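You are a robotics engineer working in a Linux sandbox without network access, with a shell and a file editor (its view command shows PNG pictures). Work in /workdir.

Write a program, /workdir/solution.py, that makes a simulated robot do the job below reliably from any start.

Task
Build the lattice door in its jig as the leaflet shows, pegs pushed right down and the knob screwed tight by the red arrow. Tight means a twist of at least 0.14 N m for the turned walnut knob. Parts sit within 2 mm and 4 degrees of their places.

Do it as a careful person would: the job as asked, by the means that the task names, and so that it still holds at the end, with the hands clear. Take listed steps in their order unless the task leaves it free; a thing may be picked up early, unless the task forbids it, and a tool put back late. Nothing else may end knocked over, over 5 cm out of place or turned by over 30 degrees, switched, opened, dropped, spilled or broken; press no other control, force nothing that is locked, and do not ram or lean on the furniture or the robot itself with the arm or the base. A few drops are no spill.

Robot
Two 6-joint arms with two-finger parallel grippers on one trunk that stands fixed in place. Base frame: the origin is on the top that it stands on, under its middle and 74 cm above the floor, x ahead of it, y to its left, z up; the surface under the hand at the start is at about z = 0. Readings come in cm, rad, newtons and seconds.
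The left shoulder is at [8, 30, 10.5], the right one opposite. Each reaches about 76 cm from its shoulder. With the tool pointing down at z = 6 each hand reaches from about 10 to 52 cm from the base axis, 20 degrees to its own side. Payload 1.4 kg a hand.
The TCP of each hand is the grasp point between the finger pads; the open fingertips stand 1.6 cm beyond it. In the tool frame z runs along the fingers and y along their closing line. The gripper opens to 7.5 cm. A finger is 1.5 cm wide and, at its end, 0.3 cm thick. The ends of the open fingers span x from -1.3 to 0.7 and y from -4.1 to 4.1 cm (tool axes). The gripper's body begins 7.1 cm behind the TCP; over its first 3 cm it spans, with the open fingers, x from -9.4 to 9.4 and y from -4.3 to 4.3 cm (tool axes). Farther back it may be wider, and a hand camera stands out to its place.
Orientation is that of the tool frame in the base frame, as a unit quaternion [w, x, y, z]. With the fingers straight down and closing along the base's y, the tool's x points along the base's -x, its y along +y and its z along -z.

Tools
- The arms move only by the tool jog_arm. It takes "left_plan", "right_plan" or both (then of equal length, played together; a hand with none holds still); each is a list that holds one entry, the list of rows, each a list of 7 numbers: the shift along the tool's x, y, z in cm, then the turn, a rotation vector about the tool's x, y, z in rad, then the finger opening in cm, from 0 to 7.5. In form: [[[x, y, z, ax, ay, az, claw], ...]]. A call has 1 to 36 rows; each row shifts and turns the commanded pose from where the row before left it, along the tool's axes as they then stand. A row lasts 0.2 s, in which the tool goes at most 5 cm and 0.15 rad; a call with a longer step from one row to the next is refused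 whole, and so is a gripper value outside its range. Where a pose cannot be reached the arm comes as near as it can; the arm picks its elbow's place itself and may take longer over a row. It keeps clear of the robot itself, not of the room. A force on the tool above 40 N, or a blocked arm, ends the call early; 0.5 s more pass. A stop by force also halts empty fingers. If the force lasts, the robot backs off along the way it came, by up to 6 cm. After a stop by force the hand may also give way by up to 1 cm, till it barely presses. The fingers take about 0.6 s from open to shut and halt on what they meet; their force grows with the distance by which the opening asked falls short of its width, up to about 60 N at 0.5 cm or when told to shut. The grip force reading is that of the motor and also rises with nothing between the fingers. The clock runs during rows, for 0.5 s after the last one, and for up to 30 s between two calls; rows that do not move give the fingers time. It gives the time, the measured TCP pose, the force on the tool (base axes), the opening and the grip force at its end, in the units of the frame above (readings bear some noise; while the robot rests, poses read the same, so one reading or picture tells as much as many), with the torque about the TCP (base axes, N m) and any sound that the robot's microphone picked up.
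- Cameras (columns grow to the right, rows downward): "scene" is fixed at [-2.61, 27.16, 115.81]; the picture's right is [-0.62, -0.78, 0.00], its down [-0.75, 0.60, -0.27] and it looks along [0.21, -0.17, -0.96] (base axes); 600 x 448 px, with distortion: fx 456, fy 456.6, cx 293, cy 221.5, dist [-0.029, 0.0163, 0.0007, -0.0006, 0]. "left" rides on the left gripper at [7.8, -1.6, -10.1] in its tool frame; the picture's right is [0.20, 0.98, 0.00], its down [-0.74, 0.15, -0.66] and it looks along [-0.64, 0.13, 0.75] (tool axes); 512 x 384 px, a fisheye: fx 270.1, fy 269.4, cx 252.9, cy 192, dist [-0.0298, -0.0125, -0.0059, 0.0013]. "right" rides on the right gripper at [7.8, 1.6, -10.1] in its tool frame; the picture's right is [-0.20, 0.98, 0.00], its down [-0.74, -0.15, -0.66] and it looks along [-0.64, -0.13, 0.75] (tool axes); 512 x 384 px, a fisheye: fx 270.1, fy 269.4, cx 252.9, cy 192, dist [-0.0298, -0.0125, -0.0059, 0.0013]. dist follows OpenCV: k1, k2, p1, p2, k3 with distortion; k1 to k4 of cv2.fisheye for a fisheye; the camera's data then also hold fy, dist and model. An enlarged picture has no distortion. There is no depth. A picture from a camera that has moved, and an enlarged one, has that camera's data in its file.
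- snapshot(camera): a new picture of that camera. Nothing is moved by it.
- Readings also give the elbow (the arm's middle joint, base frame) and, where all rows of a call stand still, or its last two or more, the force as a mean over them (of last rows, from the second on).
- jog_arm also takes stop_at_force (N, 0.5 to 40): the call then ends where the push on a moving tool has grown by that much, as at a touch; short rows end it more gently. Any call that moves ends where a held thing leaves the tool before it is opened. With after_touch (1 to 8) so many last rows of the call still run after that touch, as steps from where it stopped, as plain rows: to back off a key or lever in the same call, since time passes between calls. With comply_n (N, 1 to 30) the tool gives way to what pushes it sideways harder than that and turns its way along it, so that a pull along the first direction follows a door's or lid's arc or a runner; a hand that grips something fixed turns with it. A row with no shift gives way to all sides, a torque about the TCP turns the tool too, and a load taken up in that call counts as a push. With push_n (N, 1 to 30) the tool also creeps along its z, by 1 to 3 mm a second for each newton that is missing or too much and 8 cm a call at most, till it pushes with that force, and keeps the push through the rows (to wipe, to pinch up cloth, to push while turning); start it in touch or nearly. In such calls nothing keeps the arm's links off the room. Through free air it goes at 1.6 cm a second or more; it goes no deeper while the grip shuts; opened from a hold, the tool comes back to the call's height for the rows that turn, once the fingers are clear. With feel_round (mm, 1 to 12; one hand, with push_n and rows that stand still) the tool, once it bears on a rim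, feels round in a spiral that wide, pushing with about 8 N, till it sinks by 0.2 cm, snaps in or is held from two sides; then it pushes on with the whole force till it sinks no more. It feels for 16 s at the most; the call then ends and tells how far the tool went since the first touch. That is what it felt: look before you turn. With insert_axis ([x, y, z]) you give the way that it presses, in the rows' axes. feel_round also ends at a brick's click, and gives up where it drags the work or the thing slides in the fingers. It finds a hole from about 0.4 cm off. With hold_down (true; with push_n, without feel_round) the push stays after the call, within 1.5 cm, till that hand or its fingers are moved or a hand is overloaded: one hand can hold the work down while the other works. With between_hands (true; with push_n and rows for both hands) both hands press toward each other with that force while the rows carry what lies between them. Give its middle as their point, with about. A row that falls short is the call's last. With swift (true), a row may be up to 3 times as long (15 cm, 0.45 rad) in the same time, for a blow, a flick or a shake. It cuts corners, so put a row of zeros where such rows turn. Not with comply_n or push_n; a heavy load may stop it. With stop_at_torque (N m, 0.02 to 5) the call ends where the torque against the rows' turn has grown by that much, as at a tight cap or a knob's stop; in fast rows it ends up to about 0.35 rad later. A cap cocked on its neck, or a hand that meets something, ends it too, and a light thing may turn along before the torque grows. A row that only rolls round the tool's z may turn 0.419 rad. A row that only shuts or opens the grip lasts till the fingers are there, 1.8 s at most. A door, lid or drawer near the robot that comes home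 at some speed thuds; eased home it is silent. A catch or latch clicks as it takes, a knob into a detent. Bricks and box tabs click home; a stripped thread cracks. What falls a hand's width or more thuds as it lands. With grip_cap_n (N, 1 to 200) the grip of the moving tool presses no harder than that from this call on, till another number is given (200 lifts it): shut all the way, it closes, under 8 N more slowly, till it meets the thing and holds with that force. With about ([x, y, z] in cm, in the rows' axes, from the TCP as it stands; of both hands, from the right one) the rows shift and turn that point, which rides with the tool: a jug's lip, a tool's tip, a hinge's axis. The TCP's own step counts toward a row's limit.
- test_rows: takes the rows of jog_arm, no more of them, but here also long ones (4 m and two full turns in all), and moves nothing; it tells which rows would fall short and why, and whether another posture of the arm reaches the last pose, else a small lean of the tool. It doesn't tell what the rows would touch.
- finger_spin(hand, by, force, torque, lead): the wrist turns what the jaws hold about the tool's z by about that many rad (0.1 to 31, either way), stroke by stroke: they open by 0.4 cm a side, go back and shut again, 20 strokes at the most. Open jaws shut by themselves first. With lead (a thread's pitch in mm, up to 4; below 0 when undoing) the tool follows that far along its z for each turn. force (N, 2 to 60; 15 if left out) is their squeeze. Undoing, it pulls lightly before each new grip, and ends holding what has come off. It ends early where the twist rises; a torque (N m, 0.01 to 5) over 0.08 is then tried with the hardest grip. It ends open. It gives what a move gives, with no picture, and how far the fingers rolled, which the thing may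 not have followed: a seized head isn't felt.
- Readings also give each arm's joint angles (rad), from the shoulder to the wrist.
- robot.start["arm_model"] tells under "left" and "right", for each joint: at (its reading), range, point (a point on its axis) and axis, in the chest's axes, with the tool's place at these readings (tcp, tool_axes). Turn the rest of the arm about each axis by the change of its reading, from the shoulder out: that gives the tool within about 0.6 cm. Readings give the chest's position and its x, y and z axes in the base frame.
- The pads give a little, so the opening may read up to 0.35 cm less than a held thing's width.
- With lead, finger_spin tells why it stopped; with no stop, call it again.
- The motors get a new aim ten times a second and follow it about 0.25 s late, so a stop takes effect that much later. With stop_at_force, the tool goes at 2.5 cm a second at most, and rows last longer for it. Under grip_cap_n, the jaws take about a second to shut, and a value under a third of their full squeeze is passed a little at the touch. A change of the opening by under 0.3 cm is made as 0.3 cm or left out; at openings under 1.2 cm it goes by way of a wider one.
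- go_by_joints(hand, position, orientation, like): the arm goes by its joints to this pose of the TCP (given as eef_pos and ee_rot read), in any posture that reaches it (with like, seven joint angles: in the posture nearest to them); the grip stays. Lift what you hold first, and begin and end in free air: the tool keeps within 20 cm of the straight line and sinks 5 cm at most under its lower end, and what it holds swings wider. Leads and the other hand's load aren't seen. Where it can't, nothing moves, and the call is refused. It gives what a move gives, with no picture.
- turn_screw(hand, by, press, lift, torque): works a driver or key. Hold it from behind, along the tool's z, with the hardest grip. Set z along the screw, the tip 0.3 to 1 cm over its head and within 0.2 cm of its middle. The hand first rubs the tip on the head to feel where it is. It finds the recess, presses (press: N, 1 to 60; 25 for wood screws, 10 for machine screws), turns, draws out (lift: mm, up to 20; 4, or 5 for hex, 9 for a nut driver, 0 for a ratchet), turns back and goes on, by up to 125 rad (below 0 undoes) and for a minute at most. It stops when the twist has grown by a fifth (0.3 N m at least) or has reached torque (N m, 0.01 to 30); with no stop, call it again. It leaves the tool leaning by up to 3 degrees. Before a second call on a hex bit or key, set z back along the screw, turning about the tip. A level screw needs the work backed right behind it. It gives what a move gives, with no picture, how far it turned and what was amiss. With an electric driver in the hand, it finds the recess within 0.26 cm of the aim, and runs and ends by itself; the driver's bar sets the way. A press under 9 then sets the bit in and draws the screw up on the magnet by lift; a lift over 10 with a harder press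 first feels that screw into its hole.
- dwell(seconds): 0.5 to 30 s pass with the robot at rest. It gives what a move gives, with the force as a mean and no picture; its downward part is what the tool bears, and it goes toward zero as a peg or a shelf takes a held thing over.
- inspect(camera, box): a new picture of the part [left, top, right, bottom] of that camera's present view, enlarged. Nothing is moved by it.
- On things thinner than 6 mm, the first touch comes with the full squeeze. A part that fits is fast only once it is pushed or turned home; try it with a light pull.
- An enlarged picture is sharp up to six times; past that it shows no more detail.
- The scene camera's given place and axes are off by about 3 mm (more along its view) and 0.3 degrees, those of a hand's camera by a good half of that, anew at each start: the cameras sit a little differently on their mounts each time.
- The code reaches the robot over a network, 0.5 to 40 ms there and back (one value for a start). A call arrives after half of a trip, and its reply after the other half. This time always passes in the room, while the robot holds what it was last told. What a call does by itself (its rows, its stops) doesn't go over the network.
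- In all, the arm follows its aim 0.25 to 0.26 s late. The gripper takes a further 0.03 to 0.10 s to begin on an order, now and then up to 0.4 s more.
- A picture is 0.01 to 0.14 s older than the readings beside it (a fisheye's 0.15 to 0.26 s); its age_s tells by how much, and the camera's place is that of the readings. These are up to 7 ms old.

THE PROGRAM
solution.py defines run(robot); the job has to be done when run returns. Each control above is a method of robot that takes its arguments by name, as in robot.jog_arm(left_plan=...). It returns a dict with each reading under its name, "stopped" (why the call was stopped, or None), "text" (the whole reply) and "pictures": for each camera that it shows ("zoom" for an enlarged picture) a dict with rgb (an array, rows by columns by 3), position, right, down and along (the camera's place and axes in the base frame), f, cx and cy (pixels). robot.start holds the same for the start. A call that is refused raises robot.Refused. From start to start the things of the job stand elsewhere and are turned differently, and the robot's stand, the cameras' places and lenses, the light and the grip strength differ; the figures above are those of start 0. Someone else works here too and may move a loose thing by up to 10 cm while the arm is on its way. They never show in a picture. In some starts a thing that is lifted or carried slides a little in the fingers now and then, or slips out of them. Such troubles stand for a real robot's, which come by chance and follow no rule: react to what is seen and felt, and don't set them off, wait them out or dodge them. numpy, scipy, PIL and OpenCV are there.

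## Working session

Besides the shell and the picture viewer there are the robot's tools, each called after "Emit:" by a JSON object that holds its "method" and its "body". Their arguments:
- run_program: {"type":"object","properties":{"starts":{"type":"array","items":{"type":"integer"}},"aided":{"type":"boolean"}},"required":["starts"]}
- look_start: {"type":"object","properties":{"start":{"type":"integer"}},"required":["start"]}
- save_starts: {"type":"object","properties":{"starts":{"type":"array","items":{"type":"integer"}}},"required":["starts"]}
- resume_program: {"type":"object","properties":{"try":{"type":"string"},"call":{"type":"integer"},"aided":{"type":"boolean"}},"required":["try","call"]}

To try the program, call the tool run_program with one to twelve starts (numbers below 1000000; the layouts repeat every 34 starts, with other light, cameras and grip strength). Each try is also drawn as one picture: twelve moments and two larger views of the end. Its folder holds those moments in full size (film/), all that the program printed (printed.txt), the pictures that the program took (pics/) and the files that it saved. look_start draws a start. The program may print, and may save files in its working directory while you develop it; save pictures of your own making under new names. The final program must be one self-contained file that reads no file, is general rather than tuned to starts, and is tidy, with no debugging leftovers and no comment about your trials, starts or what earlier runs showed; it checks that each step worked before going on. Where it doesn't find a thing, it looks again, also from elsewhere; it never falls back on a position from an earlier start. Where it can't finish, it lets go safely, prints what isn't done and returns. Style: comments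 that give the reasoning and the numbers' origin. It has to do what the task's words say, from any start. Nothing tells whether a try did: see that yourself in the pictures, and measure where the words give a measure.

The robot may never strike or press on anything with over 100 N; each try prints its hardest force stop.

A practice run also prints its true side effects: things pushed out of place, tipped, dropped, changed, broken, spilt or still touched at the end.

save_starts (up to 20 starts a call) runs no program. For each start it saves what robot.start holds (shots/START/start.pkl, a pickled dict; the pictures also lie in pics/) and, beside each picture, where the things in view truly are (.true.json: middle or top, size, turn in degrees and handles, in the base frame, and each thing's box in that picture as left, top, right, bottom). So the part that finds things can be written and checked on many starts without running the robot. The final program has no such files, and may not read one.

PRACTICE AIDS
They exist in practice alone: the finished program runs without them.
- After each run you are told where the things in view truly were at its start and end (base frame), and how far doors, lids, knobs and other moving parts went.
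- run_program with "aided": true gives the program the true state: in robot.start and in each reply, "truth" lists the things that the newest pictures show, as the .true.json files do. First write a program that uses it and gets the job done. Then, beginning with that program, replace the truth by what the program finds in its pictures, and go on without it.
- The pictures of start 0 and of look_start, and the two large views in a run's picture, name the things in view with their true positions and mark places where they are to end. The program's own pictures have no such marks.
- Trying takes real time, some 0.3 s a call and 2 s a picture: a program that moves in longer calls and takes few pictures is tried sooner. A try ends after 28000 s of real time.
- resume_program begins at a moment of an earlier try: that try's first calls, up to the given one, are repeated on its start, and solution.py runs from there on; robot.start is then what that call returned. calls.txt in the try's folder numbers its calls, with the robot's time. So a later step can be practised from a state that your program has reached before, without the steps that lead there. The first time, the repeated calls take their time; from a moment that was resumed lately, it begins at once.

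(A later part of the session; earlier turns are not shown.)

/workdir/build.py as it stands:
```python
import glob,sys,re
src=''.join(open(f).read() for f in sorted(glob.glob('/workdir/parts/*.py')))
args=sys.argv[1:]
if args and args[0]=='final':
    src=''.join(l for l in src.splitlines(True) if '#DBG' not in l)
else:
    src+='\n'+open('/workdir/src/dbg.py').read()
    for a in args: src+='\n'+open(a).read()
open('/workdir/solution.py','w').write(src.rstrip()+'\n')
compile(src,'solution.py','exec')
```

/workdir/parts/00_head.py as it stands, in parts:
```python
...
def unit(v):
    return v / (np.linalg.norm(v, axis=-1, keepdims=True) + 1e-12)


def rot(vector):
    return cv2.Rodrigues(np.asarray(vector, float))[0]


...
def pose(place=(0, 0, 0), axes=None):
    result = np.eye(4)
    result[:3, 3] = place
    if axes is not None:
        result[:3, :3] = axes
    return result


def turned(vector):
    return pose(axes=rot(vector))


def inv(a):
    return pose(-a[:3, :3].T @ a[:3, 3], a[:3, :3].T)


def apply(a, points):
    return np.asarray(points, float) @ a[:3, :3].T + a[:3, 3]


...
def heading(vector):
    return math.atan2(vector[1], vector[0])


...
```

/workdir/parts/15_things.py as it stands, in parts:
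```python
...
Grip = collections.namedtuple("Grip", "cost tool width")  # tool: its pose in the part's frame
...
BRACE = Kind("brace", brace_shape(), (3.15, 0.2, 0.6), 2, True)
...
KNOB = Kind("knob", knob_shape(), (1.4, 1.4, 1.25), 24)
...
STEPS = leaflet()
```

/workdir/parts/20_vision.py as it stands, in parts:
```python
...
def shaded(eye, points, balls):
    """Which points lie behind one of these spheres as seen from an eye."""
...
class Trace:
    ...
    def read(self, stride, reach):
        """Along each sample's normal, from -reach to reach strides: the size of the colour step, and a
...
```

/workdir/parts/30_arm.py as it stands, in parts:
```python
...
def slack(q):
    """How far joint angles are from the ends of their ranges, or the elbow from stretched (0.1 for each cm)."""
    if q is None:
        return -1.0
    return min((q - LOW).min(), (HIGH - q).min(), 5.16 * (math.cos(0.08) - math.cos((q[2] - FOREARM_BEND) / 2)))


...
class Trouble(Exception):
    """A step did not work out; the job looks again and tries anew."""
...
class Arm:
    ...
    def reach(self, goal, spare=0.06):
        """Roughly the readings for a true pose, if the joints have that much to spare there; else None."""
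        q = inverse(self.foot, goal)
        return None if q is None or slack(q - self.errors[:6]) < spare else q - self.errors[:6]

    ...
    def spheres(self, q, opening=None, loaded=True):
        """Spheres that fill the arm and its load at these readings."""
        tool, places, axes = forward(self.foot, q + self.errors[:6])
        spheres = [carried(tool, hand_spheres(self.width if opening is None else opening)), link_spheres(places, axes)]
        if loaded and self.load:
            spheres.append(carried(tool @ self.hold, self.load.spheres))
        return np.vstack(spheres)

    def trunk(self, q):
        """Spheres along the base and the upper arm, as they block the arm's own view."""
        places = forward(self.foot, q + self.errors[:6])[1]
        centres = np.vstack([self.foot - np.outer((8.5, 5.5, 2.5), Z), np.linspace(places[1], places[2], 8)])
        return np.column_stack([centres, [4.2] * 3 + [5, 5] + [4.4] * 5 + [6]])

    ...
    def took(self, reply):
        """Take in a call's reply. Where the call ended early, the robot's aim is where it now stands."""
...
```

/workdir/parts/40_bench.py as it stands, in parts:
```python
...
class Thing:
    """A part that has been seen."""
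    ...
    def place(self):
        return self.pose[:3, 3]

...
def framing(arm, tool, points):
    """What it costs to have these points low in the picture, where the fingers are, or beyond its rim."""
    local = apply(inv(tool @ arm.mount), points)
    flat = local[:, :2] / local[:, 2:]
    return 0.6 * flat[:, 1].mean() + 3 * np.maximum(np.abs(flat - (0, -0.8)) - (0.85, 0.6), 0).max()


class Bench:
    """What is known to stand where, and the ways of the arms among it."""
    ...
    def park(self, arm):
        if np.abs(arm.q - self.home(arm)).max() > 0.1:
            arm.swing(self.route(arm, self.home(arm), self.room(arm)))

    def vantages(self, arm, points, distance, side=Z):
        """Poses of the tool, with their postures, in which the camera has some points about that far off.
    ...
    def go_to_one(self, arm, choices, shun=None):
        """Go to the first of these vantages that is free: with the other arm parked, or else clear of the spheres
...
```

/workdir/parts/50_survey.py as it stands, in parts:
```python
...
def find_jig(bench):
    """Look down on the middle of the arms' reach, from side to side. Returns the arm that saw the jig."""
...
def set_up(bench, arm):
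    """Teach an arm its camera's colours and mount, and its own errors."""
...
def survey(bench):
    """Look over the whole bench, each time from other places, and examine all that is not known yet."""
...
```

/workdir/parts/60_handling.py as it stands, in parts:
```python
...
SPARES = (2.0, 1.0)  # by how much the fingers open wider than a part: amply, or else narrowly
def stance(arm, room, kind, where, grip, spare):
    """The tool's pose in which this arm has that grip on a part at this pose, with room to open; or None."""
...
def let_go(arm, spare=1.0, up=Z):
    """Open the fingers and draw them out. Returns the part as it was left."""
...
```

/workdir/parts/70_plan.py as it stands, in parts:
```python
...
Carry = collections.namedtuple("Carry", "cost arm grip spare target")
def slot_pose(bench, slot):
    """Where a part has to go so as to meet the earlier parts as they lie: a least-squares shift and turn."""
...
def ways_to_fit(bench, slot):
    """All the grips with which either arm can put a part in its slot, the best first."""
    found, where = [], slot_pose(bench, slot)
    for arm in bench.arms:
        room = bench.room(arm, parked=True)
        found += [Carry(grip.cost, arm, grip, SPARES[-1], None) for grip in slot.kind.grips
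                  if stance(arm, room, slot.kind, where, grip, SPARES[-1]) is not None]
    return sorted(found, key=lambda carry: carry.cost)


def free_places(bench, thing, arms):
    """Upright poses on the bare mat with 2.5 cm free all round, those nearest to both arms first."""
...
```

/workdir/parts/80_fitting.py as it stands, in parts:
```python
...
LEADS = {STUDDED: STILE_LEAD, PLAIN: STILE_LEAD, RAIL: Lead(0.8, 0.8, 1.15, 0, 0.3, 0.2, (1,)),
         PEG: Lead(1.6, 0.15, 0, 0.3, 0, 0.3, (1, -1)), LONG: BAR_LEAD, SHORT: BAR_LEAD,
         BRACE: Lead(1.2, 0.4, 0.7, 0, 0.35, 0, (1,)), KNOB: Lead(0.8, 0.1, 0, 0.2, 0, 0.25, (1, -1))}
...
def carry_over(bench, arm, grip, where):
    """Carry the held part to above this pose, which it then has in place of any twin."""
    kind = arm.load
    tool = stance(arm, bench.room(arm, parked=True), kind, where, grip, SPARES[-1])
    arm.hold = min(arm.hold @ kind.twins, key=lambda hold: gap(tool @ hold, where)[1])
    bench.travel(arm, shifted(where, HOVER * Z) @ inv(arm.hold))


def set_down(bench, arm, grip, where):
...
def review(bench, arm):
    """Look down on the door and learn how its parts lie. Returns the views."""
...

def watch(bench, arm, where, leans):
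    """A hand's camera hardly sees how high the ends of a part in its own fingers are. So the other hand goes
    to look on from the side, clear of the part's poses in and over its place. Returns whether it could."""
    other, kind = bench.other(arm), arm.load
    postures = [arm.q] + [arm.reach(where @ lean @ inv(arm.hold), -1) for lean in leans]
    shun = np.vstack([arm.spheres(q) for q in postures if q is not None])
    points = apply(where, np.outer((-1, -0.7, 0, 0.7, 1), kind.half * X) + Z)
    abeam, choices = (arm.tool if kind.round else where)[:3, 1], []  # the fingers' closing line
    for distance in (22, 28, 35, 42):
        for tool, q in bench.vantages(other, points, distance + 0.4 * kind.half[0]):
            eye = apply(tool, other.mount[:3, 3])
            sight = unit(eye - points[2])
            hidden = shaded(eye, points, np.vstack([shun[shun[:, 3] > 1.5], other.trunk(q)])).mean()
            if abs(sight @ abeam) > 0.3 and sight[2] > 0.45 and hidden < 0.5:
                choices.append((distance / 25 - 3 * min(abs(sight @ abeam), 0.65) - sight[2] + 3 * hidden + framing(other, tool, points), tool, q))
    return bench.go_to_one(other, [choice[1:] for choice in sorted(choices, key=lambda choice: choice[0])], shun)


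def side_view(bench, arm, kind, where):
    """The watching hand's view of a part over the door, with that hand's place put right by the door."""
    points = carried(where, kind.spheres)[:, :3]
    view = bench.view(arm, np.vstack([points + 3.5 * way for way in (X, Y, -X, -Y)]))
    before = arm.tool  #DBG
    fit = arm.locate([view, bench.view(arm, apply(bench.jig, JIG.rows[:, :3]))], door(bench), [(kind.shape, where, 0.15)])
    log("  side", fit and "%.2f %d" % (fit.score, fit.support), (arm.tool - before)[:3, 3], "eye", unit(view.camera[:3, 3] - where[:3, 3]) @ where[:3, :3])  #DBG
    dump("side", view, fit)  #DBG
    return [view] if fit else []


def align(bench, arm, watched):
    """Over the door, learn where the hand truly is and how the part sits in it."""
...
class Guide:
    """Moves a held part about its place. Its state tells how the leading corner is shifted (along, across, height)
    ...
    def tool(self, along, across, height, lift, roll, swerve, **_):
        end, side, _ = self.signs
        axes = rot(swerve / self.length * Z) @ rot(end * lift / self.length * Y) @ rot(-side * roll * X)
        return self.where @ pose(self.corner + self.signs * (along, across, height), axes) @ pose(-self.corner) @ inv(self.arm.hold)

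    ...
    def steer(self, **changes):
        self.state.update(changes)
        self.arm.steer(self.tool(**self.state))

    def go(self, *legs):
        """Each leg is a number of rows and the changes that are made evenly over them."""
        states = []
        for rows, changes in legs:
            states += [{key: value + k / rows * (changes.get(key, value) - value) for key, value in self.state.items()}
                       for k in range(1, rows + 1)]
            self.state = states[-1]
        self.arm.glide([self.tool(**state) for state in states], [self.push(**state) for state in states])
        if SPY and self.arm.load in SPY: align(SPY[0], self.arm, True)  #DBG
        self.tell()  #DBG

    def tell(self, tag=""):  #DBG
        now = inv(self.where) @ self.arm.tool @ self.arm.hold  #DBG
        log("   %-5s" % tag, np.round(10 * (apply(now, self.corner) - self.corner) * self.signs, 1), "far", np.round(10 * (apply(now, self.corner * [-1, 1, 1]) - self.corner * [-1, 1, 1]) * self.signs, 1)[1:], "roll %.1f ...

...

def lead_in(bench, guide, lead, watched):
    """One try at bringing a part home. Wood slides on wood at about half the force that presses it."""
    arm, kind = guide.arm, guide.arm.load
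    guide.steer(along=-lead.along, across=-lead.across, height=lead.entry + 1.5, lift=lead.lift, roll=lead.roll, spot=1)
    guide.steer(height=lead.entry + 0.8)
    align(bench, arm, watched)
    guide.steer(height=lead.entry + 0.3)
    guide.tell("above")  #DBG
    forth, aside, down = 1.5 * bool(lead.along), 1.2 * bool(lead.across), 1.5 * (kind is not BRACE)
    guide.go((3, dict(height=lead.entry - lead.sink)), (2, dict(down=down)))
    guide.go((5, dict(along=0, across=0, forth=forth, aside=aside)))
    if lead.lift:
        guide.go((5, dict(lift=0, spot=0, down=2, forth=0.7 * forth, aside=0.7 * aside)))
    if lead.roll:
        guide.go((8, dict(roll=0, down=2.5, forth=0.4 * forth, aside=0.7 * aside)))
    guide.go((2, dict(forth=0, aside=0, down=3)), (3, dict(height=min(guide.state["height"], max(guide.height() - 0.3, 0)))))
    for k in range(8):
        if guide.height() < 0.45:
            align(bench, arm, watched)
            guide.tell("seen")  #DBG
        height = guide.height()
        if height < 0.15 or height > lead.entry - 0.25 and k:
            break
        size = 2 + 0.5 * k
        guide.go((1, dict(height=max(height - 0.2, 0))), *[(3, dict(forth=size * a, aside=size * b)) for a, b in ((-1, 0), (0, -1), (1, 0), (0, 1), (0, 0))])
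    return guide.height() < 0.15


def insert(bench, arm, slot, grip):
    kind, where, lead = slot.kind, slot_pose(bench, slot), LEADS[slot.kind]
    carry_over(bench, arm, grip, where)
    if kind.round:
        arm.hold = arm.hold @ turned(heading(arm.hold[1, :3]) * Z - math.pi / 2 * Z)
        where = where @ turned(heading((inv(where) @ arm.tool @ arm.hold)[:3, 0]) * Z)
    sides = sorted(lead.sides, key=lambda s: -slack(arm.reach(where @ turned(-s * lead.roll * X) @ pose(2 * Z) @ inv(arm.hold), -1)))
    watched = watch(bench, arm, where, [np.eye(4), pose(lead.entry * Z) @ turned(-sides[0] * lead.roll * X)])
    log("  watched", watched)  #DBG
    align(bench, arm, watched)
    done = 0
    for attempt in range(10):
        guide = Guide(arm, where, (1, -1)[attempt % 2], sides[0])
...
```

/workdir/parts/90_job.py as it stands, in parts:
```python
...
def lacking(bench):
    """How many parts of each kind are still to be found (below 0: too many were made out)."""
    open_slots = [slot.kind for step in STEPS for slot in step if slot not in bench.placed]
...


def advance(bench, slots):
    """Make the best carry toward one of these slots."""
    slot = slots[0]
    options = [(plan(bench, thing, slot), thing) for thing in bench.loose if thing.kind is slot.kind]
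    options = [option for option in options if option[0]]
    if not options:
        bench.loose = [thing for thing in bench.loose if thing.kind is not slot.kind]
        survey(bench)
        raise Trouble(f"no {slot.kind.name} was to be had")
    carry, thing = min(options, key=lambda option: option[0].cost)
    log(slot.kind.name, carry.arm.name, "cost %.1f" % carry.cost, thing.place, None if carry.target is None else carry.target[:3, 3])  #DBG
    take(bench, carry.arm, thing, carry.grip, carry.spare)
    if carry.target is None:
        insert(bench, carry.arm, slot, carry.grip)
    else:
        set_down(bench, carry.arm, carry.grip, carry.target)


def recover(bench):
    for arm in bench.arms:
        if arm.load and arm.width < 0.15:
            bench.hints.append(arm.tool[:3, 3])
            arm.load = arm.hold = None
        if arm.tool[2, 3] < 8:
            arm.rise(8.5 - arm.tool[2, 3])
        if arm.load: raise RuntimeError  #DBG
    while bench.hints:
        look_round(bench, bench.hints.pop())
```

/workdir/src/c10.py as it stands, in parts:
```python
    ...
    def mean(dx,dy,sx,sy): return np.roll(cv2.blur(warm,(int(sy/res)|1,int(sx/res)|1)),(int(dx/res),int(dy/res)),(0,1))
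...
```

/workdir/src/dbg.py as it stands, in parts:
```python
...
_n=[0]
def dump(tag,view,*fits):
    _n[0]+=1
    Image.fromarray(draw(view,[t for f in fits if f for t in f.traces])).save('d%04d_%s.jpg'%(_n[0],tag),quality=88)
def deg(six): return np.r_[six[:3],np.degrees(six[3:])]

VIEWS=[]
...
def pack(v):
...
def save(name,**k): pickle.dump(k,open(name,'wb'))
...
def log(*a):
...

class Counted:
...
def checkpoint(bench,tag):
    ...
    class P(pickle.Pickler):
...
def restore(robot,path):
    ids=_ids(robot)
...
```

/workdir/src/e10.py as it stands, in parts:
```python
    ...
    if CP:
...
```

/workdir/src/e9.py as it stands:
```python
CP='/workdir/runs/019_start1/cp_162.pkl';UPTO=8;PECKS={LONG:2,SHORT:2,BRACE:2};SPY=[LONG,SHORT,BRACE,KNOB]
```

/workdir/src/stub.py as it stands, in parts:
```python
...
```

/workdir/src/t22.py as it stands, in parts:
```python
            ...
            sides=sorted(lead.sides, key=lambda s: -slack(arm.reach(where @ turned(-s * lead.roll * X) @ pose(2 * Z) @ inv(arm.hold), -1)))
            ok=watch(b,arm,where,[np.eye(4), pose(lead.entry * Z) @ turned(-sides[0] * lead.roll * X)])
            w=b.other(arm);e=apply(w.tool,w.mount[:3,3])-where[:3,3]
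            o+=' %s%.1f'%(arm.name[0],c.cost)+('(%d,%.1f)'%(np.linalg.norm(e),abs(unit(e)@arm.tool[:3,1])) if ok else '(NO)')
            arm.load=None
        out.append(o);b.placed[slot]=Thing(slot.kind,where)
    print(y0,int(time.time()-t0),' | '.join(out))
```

```bash
cd /workdir; python3 - <<'E'
p='parts/80_fitting.py';s=open(p).read()
old=s[s.index('def watch(bench'):s.index('def side_view(')]
new='''def watch(bench, arm, where, leaning):
    """A hand's camera hardly sees how high the ends of a part in its own fingers are. So the other hand goes
    to look on from the side, clear of the part's way: from here, by a leaning pose, to its place."""
    other, kind = bench.other(arm), arm.load
    here, lean, home = (arm.spheres(arm.q if q is None else q)
                        for q in (None, arm.reach(leaning @ inv(arm.hold), -1), arm.reach(where @ inv(arm.hold), -1)))
    points = apply(where, np.outer((-1, -0.7, 0, 0.7, 1), kind.half * X) + Z)
    abeam, choices = (arm.tool if kind.round else where)[:3, 1], []  # the fingers' closing line
    for distance in (22, 28, 35, 42):
        for tool, q in bench.vantages(other, points, distance + 0.4 * kind.half[0]):
            eye = apply(tool, other.mount[:3, 3])
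            sight = unit(eye - points[2])
            hidden = shaded(eye, points, np.vstack([home[home[:, 3] > 1.5], other.trunk(q)])).mean()
            if abs(sight @ abeam) > 0.3 and sight[2] > 0.45 and hidden < 0.5:
                cost = distance / 25 - 3 * min(abs(sight @ abeam), 0.65) - sight[2] + 3 * hidden + framing(other, tool, points)
                choices.append((cost, tool, q))
    choices.sort(key=lambda choice: choice[0])
    return bench.go_to_one(other, [choice[1:] for choice in choices], np.vstack([here, lean, home]))


'''
s=s.replace(old,new)
s=s.replace("axes = rot(swerve / self.length * Z) @","axes = rot(-end * side * swerve / self.length * Z) @")
old=s[s.index('def lead_in(bench'):]
new='''def lead_in(bench, guide, lead, watched):
    """One try at bringing a part home. Wood slides on wood at about half the force that presses it."""
    arm, kind = guide.arm, guide.arm.load
    guide.steer(height=lead.entry + 1.5)
    align(bench, arm, watched)
    guide.steer(along=-lead.along, across=-lead.across, lift=lead.lift, roll=lead.roll, spot=1, height=lead.entry + 1.2,
                swerve=-0.25 * lead.across * bool(lead.lift))
    guide.steer(height=lead.entry + 0.7)
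    align(bench, arm, False)
    guide.steer(height=lead.entry + 0.3)
    guide.tell("above")  #DBG
    guide.go((3, dict(height=lead.entry - lead.sink)), (2, dict(down=1.2 * (kind is not BRACE))))
    if lead.lift:
        # On its slope, a leaning corner runs to the wall by itself; the far end must not follow it over the rim.
        beside = dict(across=-0.04, swerve=-lead.across) if lead.roll else {}
        guide.go((6, dict(along=0, forth=2.8 if lead.roll else 2, **beside)))
        guide.go((5, dict(lift=0, spot=0, down=2, forth=1.5)))
    if lead.across:
        guide.go((5, dict(across=0, swerve=0, aside=1.5, forth=0.7 * guide.state["forth"])))
    else:
        guide.go((1, dict(spot=-1, down=1.5)), (3, dict(swerve=0.15)), (6, dict(swerve=-0.15)), (3, dict(swerve=0, spot=0)))
    if lead.roll:
        guide.go((8, dict(roll=0, down=2.5, forth=0.5 * guide.state["forth"], aside=1)))
    guide.go((2, dict(forth=0, aside=0, down=3)), (3, dict(height=min(guide.state["height"], max(guide.height() - 0.3, 0)))))
    for k in range(8):
        if guide.height() < 0.45:
            align(bench, arm, watched)
            guide.tell("seen")  #DBG
        height = guide.height()
        if height < 0.15 or height > lead.entry - 0.25 and k:
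            break
        size = 2 + 0.5 * k
        guide.go((1, dict(height=max(height - 0.2, 0))), *[(3, dict(forth=size * a, aside=size * b)) for a, b in ((-1, 0), (0, -1), (1, 0), (0, 1), (0, 0))])
    return guide.height() < (0.15 if watched else 0.3)


def insert(bench, arm, slot, grip):
    kind, where, lead = slot.kind, slot_pose(bench, slot), LEADS[slot.kind]
    carry_over(bench, arm, grip, where)
    if kind.round:
        arm.hold = arm.hold @ turned(heading(arm.hold[1, :3]) * Z - math.pi / 2 * Z)
        where = where @ turned(heading((inv(where) @ arm.tool @ arm.hold)[:3, 0]) * Z)
    leaning = {side: where @ pose((lead.entry + 1) * Z) @ turned(-side * lead.roll * X) for side in lead.sides}
    side = max(leaning, key=lambda s: slack(arm.reach(leaning[s] @ inv(arm.hold), -1)))
    watched = watch(bench, arm, where, leaning[side])
    log("  watched", watched)  #DBG
    done = 0
    for attempt in range(6):
        guide = Guide(arm, where, (1, -1)[attempt % 2], side)
        log("  attempt", attempt, guide.signs, deg(arm.lag))  #DBG
        if lead_in(bench, guide, lead, watched):
            done += 1
            if done >= PECKS.get(kind, 1):
                break
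        guide.go((2, dict(forth=0, aside=0, down=0)), (5, dict(height=lead.entry + 1.5)))
    else:
        raise Trouble("no fit")
    guide.go((2, dict(height=0, down=5)), (2, dict(down=0.5)))
    if kind is KNOB:
        for _ in range(4):
            reply = arm.took(arm.robot.finger_spin(hand=arm.name, by=31, force=15, torque=0.2, lead=1))
            log(reply["text"])
    thing = let_go(arm)
    thing.pose = where
    bench.placed[slot] = thing
    review(bench, arm)


'''
s=s.replace(old,new)
s=s.replace("        if SPY and self.arm.load in SPY: align(SPY[0], self.arm, True)  #DBG\n","")
open(p,'w').write(s)
p='src/t22.py';s=open(p).read()
s=s.replace("ok=watch(b,arm,where,[np.eye(4), pose(lead.entry * Z) @ turned(-sides[0] * lead.roll * X)])","ok=watch(b,arm,where,where@pose((lead.entry+1) * Z) @ turned(-sides[0] * lead.roll * X))")
s=s.replace("            arm.load=None\n","            arm.load=None;b.park(w)\n")
open(p,'w').write(s)
E
python3 build.py; (python3 src/t22.py -21 -10 0 & python3 src/t22.py 12 25; wait) | grep -o "^[-0-9.]* \|[a-z]*: [^|]*NO[^|]*" | tr '\n' ' ';  python3 build.py src/e10.py src/e9.py
```

```text
12.0  stu: r0.6(NO) l0.1(33,0.4)  bra: r0.3(NO) l0.3(29,0.8)  kno: r0.6(NO) l0.0(29,0.8) 25.0  peg: r0.6(NO) l0.0(28,0.8)  -21.0  peg: r0.0(35,0.6) l0.0(NO)  -10.0  stu: r0.1(33,0.6) l0.6(NO)  bra: r0.3(29,0.7) l1.5(NO)  0.0  peg: r0.0(28,0.8) l0.0(NO)  peg: r0.0(NO) l0.0(28,0.8)  
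```

```bash
cd /workdir; python3 - <<'E'
p='parts/70_plan.py';s=open(p).read()
s=s.replace('''        found += [Carry(grip.cost, arm, grip, SPARES[-1], None) for grip in slot.kind.grips
''','''        across = 0.06 * max(0, 3 - arm.side * where[1, 3])  # on the other hand's side, that hand cannot look on
        found += [Carry(grip.cost + across, arm, grip, SPARES[-1], None) for grip in slot.kind.grips
''')
open(p,'w').write(s)
p='parts/90_job.py';s=open(p).read()
s=s.replace('''        if arm.load: raise RuntimeError  #DBG
''','''        if arm.load:
            put_aside(bench, arm)
''')
s=s.replace('''def recover(bench):''','''def put_aside(bench, arm):
    """Put the held part down on the mat, so that it can be taken anew."""
    thing, room = Thing(arm.load, arm.tool @ arm.hold), bench.room(arm, parked=True)
    grip = Grip(0, inv(arm.hold), arm.width)
    for where in itertools.islice(free_places(bench, thing, [arm]), 400):
        if stance(arm, room, thing.kind, where, grip, SPARES[0]) is not None:
            return set_down(bench, arm, grip, where)
    raise RuntimeError  #DBG


def recover(bench):''')
s=s.replace('''        bench.loose = [thing for thing in bench.loose if thing.kind is not slot.kind]
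        survey(bench)
''','''        bench.loose = [thing for thing in bench.loose if thing.kind is not slot.kind]
        if lacking(bench)[slot.kind] > 0 and bench.surveys < 2 and not SKIP(bench, slot): survey(bench)
''')
s=s.replace('''    options = [option for option in options if option[0]]
''','''    bench.had = len(options)  #DBG
    options = [option for option in options if option[0]]
''')
open(p,'w').write(s)
E
cat > src/e10.py <<'E'
def SKIP(bench,slot): return bench.had>0
def run(robot):
    robot=Counted(robot)
    if CP:
        bench=restore(robot,CP);bench.surveys=1
    else:
        bench=Bench(robot)
        first=find_jig(bench)
        for arm in (first,bench.other(first)): set_up(bench,arm)
        survey(bench);checkpoint(bench,'surveyed')
        save('scan.pkl',views=[pack(v) for v in VIEWS],scan=bench.scan,jig=bench.jig,tray=bench.tray,leaflet=bench.leaflet)
    skipped=[]
    for k,step in enumerate(STEPS[:UPTO]):
        n=0
        while slots:=[s for s in step if s not in bench.placed and s not in skipped]:
            VIEWS.clear()
            try: advance(bench,slots)
            except Trouble as t:
                log('TROUBLE',t);n+=1
                recover(bench)
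                if n>1:
                    if k in (0,1,2,4): return
                    skipped.append(slots[0]);n=0
                    if k==5: skipped+=STEPS[6]
E
echo "CP=None;UPTO=8;PECKS={LONG:2,SHORT:2,BRACE:2}" > src/e9.py; sed -i 's/^def dump(tag,view,\*fits):/def dump(tag,view,*fits):\n    if tag in NODUMP: return/' src/dbg.py; echo "NODUMP=('align','review','sight','spot','mount')" >> src/dbg.py; python3 build.py src/e10.py src/e9.py
```

```text
(no output)
```

Emit:
{"method": "run_program", "body": {"starts": [2,7,12,13], "aided": true}}

```text
start 2: the program ran to its end; ended at 1783 s after 1400 calls; force stops 0; side effects: none; picture: runs/029_start2/film.png
truly, at the start (base frame, cm): studded cherry stile middle [26.9, 41.5, 1.2], turned -4.0 degrees; cherry door rail middle [30.6, 53.1, 0.8], turned 180.0 degrees; plain cherry stile middle [33.8, 48.1, 0.8], turned -1.0 degrees; cherry door rail middle [29.8, 69.8, 0.8], turned -137.0 degrees; long lattice bar middle [49.1, -21.8, 0.6], turned 75.0 degrees; long lattice bar middle [33.5, -0.5, 1.5], turned 0.0 degrees; short lattice bar middle [33.5, -3.5, 1.5], turned 0.0 degrees; short lattice bar middle [31.2, -10.3, 1.5], turned -169.0 degrees; short lattice bar middle [12.0, 13.3, 0.6], turned 178.0 degrees; pointed walnut brace middle [33.7, -16.6, 1.5], turned 52.0 degrees; walnut peg middle [23.0, -20.1, 2.3], turned 28.0 degrees; pointed walnut brace middle [32.8, -26.7, 0.6], turned -173.0 degrees; walnut peg middle [35.8, -21.5, 2.3], turned -90.0 degrees; pointed walnut brace middle [55.4, -5.3, 0.6], turned -132.0 degrees; walnut peg middle [28.6, -29.6, 1.4], turned -136.0 degrees; pointed walnut brace middle [20.2, -5.4, 1.1], turned -1.0 degrees
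truly, at the end (base frame, cm): studded cherry stile middle [16.0, 28.2, 1.0], turned -75.0 degrees; cherry door rail middle [31.3, 10.8, 2.8], turned 0.0 degrees; plain cherry stile middle [37.1, 23.3, 2.7], turned 62.0 degrees; cherry door rail middle [34.9, 38.1, 1.7], turned 165.0 degrees; long lattice bar middle [31.4, 26.4, 2.2], turned 60.0 degrees; long lattice bar middle [27.0, 28.9, 2.2], turned -120.0 degrees; short lattice bar middle [31.7, 32.0, 2.6], turned -29.0 degrees; short lattice bar middle [29.1, 27.6, 3.3], turned -28.0 degrees; short lattice bar middle [26.7, 23.4, 2.2], turned 150.0 degrees; pointed walnut brace middle [36.9, 15.3, 1.8], turned 84.0 degrees; walnut peg middle [17.1, 15.8, 0.4], turned -99.0 degrees; pointed walnut brace middle [29.1, 29.6, 2.2], turned 44.0 degrees; pointed walnut brace middle [55.4, -5.3, 0.6], turned -132.0 degrees; walnut peg middle [19.8, 31.8, 0.4], turned -62.0 degrees; pointed walnut brace middle [33.0, 16.1, 1.8], turned -89.0 degrees; walnut peg middle [39.3, -29.6, 1.4], turned 72.0 degrees

start 7: the program crashed; ended at 34 s after 17 calls; force stops 0; side effects: none; picture: runs/029_start7/film.png
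truly, at the start (base frame, cm): studded cherry stile middle [33.9, 31.0, 1.2], turned 0.0 degrees; cherry door rail middle [33.7, 43.2, 0.8], turned -176.0 degrees; plain cherry stile middle [33.4, 38.2, 0.8], turned 0.0 degrees; cherry door rail middle [22.4, 55.3, 0.8], turned 45.0 degrees; long lattice bar middle [35.4, -6.6, 1.5], turned 0.0 degrees; long lattice bar middle [35.4, -9.6, 1.5], turned 0.0 degrees; short lattice bar middle [10.5, -10.5, 0.6], turned -111.0 degrees; short lattice bar middle [47.2, -15.9, 1.4], turned 176.0 degrees; short lattice bar middle [51.3, -18.6, 1.2], turned -1.0 degrees; pointed walnut brace middle [30.2, -42.6, 0.6], turned -72.0 degrees; walnut peg middle [34.5, -30.6, 2.3], turned -90.0 degrees; pointed walnut brace middle [14.2, 2.6, 0.6], turned 164.0 degrees; walnut peg middle [37.8, -30.6, 2.3], turned -90.0 degrees; pointed walnut brace middle [22.1, -32.9, 1.1], turned 25.0 degrees; walnut peg middle [41.1, -30.6, 2.3], turned -90.0 degrees; pointed walnut brace middle [19.1, -39.0, 0.6], turned 119.0 degrees
truly, at the end (base frame, cm): studded cherry stile middle [33.9, 31.0, 1.2], turned 0.0 degrees; cherry door rail middle [33.7, 43.2, 0.8], turned -176.0 degrees; plain cherry stile middle [33.4, 38.2, 0.8], turned 0.0 degrees; cherry door rail middle [22.4, 55.3, 0.8], turned 45.0 degrees; long lattice bar middle [35.4, -6.6, 1.5], turned 0.0 degrees; long lattice bar middle [35.4, -9.6, 1.5], turned 0.0 degrees; short lattice bar middle [10.5, -10.5, 0.6], turned -111.0 degrees; short lattice bar middle [47.2, -15.9, 1.4], turned 176.0 degrees; short lattice bar middle [51.3, -18.6, 1.2], turned -1.0 degrees; pointed walnut brace middle [30.2, -42.6, 0.6], turned -72.0 degrees; walnut peg middle [34.5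, -30.6, 2.3], turned -90.0 degrees; pointed walnut brace middle [14.2, 2.6, 0.6], turned 164.0 degrees; walnut peg middle [37.8, -30.6, 2.3], turned -90.0 degrees; pointed walnut brace middle [22.1, -32.9, 1.1], turned 25.0 degrees; walnut peg middle [41.1, -30.6, 2.3], turned -90.0 degrees; pointed walnut brace middle [19.1, -39.0, 0.6], turned 119.0 degrees
Traceback (most recent call last):
  File "solution.py", line 2123, in run
    for arm in (first,bench.other(first)): set_up(bench,arm)
                                           ~~~~~~^^^^^^^^^^^
  File "solution.py", line 1245, in set_up
    if bench.go_to_one(arm, bench.vantages(arm, bench.jig[:3, 3], distance)):
       ~~~~~~~~~~~~~~~^^^^^^^^^^^^^^^^^^^^^^^^^^^^^^^^^^^^^^^^^^^^^^^^^^^^^^
  File "solution.py", line 1106, in go_to_one
    self.park(self.other(arm))
    ~~~~~~~~~^^^^^^^^^^^^^^^^^
  File "solution.py", line 1083, in park
    arm.swing(self.route(arm, self.home(arm), self.room(arm)))
              ~~~~~~~~~~^^^^^^^^^^^^^^^^^^^^^^^^^^^^^^^^^^^^^
  File "solution.py", line 1069, in route
    raise Trouble(f"no free way for the {arm.name} arm")
<run_path>.Trouble: no free way for the left arm

start 12: the program ran to its end; ended at 339 s after 159 calls; force stops 0; side effects: none; picture: runs/029_start12/film.png
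truly, at the start (base frame, cm): studded cherry stile middle [34.5, 1.4, 1.2], turned 6.0 degrees; cherry door rail middle [35.8, 13.5, 0.8], turned -174.0 degrees; plain cherry stile middle [28.7, 8.1, 0.8], turned -1.0 degrees; cherry door rail middle [32.7, 22.7, 0.8], turned 156.0 degrees; long lattice bar middle [33.5, -37.5, 1.5], turned 0.0 degrees; long lattice bar middle [6.0, -52.6, 0.6], turned -139.0 degrees; short lattice bar middle [33.5, -43.5, 1.5], turned 0.0 degrees; short lattice bar middle [55.5, -53.8, 0.6], turned -60.0 degrees; short lattice bar middle [33.5, -49.5, 1.5], turned 0.0 degrees; pointed walnut brace middle [24.1, -34.0, 0.6], turned 171.0 degrees; walnut peg middle [28.2, -69.6, 1.4], turned -59.0 degrees; pointed walnut brace middle [36.8, -34.0, 0.6], turned -5.0 degrees; walnut peg middle [37.5, -65.0, 1.4], turned 2.0 degrees; pointed walnut brace middle [53.8, -65.3, 0.6], turned -131.0 degrees; walnut peg middle [39.1, -61.5, 2.3], turned -90.0 degrees; pointed walnut brace middle [31.3, -46.6, 1.5], turned -178.0 degrees
truly, at the end (base frame, cm): studded cherry stile middle [34.5, 1.4, 1.2], turned 6.0 degrees; cherry door rail middle [35.8, 13.5, 0.8], turned -174.0 degrees; plain cherry stile middle [28.7, 8.1, 0.8], turned -1.0 degrees; cherry door rail middle [32.7, 22.7, 0.8], turned 156.0 degrees; long lattice bar middle [33.5, -37.5, 1.5], turned 0.0 degrees; long lattice bar middle [6.0, -52.6, 0.6], turned -139.0 degrees; short lattice bar middle [33.5, -43.5, 1.5], turned 0.0 degrees; short lattice bar middle [55.5, -53.8, 0.6], turned -60.0 degrees; short lattice bar middle [33.5, -49.5, 1.5], turned 0.0 degrees; pointed walnut brace middle [24.1, -34.0, 0.6], turned 171.0 degrees; walnut peg middle [28.2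, -69.6, 1.4], turned -59.0 degrees; pointed walnut brace middle [36.8, -34.0, 0.6], turned -5.0 degrees; walnut peg middle [37.5, -65.0, 1.4], turned 2.0 degrees; pointed walnut brace middle [53.8, -65.3, 0.6], turned -131.0 degrees; walnut peg middle [39.1, -61.5, 2.3], turned -90.0 degrees; pointed walnut brace middle [31.3, -46.6, 1.5], turned -178.0 degrees

start 13: the program ran to its end; ended at 1674 s after 1303 calls; force stops 0; side effects: none; picture: runs/029_start13/film.png
truly, at the start (base frame, cm): studded cherry stile middle [40.0, 40.6, 1.2], turned 7.0 degrees; cherry door rail middle [13.9, 63.1, 0.8], turned 85.0 degrees; plain cherry stile middle [37.4, 49.4, 0.8], turned -2.0 degrees; cherry door rail middle [41.5, 65.6, 0.8], turned -153.0 degrees; long lattice bar middle [15.6, 7.8, 0.6], turned 162.0 degrees; long lattice bar middle [17.8, 31.3, 0.6], turned 80.0 degrees; short lattice bar middle [12.1, -6.0, 0.6], turned -142.0 degrees; short lattice bar middle [33.5, -6.5, 1.5], turned 0.0 degrees; short lattice bar middle [33.5, -9.5, 1.5], turned 0.0 degrees; pointed walnut brace middle [43.5, -3.2, 1.5], turned -152.0 degrees; walnut peg middle [34.4, -24.7, 1.4], turned 148.0 degrees; pointed walnut brace middle [52.0, -7.7, 0.6], turned -168.0 degrees; walnut peg middle [38.0, -19.5, 2.3], turned 56.0 degrees; pointed walnut brace middle [40.6, -27.9, 0.6], turned -1.0 degrees; walnut peg middle [44.4, -21.2, 2.3], turned -124.0 degrees; pointed walnut brace middle [30.7, -32.5, 0.6], turned 31.0 degrees
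truly, at the end (base frame, cm): studded cherry stile middle [25.4, 21.9, 2.4], turned -90.0 degrees; cherry door rail middle [34.1, 33.1, 2.0], turned 180.0 degrees; plain cherry stile middle [42.6, 22.1, 2.0], turned 90.0 degrees; cherry door rail middle [33.9, 10.9, 2.0], turned 0.0 degrees; long lattice bar middle [31.5, 22.0, 2.2], turned 90.0 degrees; long lattice bar middle [36.5, 22.0, 2.2], turned -90.0 degrees; short lattice bar middle [34.0, 17.0, 2.2], turned -180.0 degrees; short lattice bar middle [34.0, 22.0, 2.2], turned 0.0 degrees; short lattice bar middle [34.0, 27.0, 2.2], turned 0.0 degrees; pointed walnut brace middle [29.1, 29.6, 2.2], turned 45.0 degrees; walnut peg middle [25.4, 10.9, 2.6], turned -79.0 degrees; pointed walnut brace middle [35.2, 45.7, 0.6], turned 2.0 degrees; walnut peg middle [38.0, -19.4, 2.3], turned 56.0 degrees; pointed walnut brace middle [39.0, 14.6, 2.2], turned -135.0 degrees; walnut peg middle [44.4, -21.1, 2.3], turned -124.0 degrees; pointed walnut brace middle [29.0, 14.4, 2.2], turned -45.0 degrees
```

```bash
cd /workdir; ls; wc -l parts/*; cat lg.sh lg2.sh; cat src/e9.py src/e10.py src/dbg.py build.py
```

```text
build.py
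lg.sh
lg2.sh
mont.py
parts
pics
runs
shots
solution.py
src
start0
tmp
   102 parts/00_head.py
    86 parts/10_shapes.py
   174 parts/15_things.py
   250 parts/20_vision.py
   326 parts/30_arm.py
   190 parts/40_bench.py
   451 parts/50_survey.py
   112 parts/60_handling.py
    84 parts/70_plan.py
   224 parts/80_fitting.py
    50 parts/90_job.py
  2049 total
#!/bin/bash
# lg.sh run [extra exclude regex]
cat runs/$1*/log.txt | grep -v "sight\|width\|  hold\|grasp miss\|align\|^ *[0-9]* cal\|^ *[0-9]* id\|round\|${2:-zzzz}" | sed 's/  */ /g;s/\[ /[/g;s/ \]/]/g' | cut -c1-${W:-150}
#!/bin/bash
# lg2.sh run start-regex include-regex n
awk "/$2/{f=1} f" runs/$1*/log.txt | grep "$3" | sed 's/  */ /g;s/\[ /[/g;s/ \]/]/g;s/ sd .*//' | cut -c1-${W:-130} | head -${4:-80}
CP=None;UPTO=8;PECKS={LONG:2,SHORT:2,BRACE:2}
def SKIP(bench,slot): return bench.had>0
def run(robot):
    robot=Counted(robot)
    if CP:
        bench=restore(robot,CP);bench.surveys=1
    else:
        bench=Bench(robot)
        first=find_jig(bench)
        for arm in (first,bench.other(first)): set_up(bench,arm)
        survey(bench);checkpoint(bench,'surveyed')
        save('scan.pkl',views=[pack(v) for v in VIEWS],scan=bench.scan,jig=bench.jig,tray=bench.tray,leaflet=bench.leaflet)
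    skipped=[]
    for k,step in enumerate(STEPS[:UPTO]):
        n=0
        while slots:=[s for s in step if s not in bench.placed and s not in skipped]:
            VIEWS.clear()
            try: advance(bench,slots)
            except Trouble as t:
                log('TROUBLE',t);n+=1
                recover(bench)
                if n>1:
                    if k in (0,1,2,4): return
                    skipped.append(slots[0]);n=0
                    if k==5: skipped+=STEPS[6]
import pickle, time
from PIL import Image
np.set_printoptions(precision=3,suppress=True,linewidth=200)
def draw(view,traces=(),k=1,gain=1.3):
    im=cv2.resize(np.clip(view.rgb*float(gain),0,255).astype(np.uint8),None,fx=k,fy=k,interpolation=cv2.INTER_CUBIC)
    for t in traces:
        if t.view is not view: continue
        ag=getattr(t,'agreed',np.ones(len(t.pixels)))
        for p,a in zip(t.pixels,ag):
            cv2.circle(im,tuple(int(round(x)) for x in ((p+.5)*k-.5)*16),16,(0,255,0) if a>.3 else (255,255,0) if a>.1 else (255,0,0),-1,cv2.LINE_AA,4)
    return im
_n=[0]
def dump(tag,view,*fits):
    if tag in NODUMP: return
    _n[0]+=1
    Image.fromarray(draw(view,[t for f in fits if f for t in f.traces])).save('d%04d_%s.jpg'%(_n[0],tag),quality=88)
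def deg(six): return np.r_[six[:3],np.degrees(six[3:])]

VIEWS=[]
def keep_view(arm,view):
    view.arm=arm.name;view.number=len(VIEWS);view.q=arm.q;view.width=arm.width;VIEWS.append(view)
def pack(v):
    return dict(rgb=v.rgb,f=v.f,cx=v.centre[0],cy=v.centre[1],camera=v.camera,pal=(v.palette.offset,v.palette.gain,v.palette.doubt),balls=v.balls,
      blockers=[(1 if s is FINGERS[1] else -1 if s is FINGERS[-1] else 0,w,m) for s,w,m in v.blockers if s in (FINGERS[1],FINGERS[-1],PALM)],arm=v.arm,q=v.q,width=v.width,seed=tuple(getattr(v,'seed',())))
def unpack(d):
    p=Palette();p.offset,p.gain,p.doubt=d['pal']
    v=View(d,d['camera'],p,[(FINGERS[k] if k else PALM,w,m) for k,w,m in d['blockers']]);v.balls=d['balls'];v.arm=d['arm'];v.q=d['q'];v.width=d['width'];v.seed=d.get('seed');return v
def save(name,**k): pickle.dump(k,open(name,'wb'))
_log=[None]
def log(*a):
    if _log[0] is None: _log[0]=open('log.txt','w');_log.append(time.time())
    print('%4d'%(time.time()-_log[1]),*a,file=_log[0],flush=True)

class Counted:
    def __init__(s,robot,n=0): s.r=robot;s.n=n;s.start=robot.start;s.Refused=robot.Refused
    def __getattr__(s,k):
        f=getattr(s.r,k)
        def g(**a):
            s.n+=1;return f(**a)
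        return g
def _ids(robot):
    o={'robot':robot,'Bench':Bench,'Arm':Arm,'Thing':Thing,'Palette':Palette}
    for i,k in enumerate(KINDS): o['k%d'%i]=k
    for i,k in enumerate(s for st in STEPS for s in st): o['s%d'%i]=k
    return o
def checkpoint(bench,tag):
    robot=bench.arms[0].robot;ids={id(v):k for k,v in _ids(robot).items()}
    class P(pickle.Pickler):
        def persistent_id(s,o): return ids.get(id(o))
    for a in bench.arms: a.reply={k:v for k,v in a.reply.items() if k!='pictures'}
    with open('cp_%d.pkl'%robot.n,'wb') as f: P(f).dump(bench)
    log('CHECKPOINT',robot.n,tag)
def restore(robot,path):
    ids=_ids(robot)
    class U(pickle.Unpickler):
        def persistent_load(s,k): return ids[k]
    if robot is not None: robot.n=int(path.split('_')[-1][:-4])
    return U(open(path,'rb')).load()
def face(t):
    up=t.pose[2,:3];k=np.abs(up).argmax();return ('+' if up[k]>0 else '-')+'xyz'[k]
def inventory(bench):
    log([sum(t.kind is k for t in bench.loose) for k in KINDS],' '.join('%s%s(%.0f,%.0f,%.1f)'%(t.kind.name[:3],face(t),*t.place) for t in bench.loose))
NODUMP=('align','review','sight','spot','mount')
import glob,sys,re
src=''.join(open(f).read() for f in sorted(glob.glob('/workdir/parts/*.py')))
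args=sys.argv[1:]
if args and args[0]=='final':
    src=''.join(l for l in src.splitlines(True) if '#DBG' not in l)
else:
    src+='\n'+open('/workdir/src/dbg.py').read()
    for a in args: src+='\n'+open(a).read()
open('/workdir/solution.py','w').write(src.rstrip()+'\n')
compile(src,'solution.py','exec')
```

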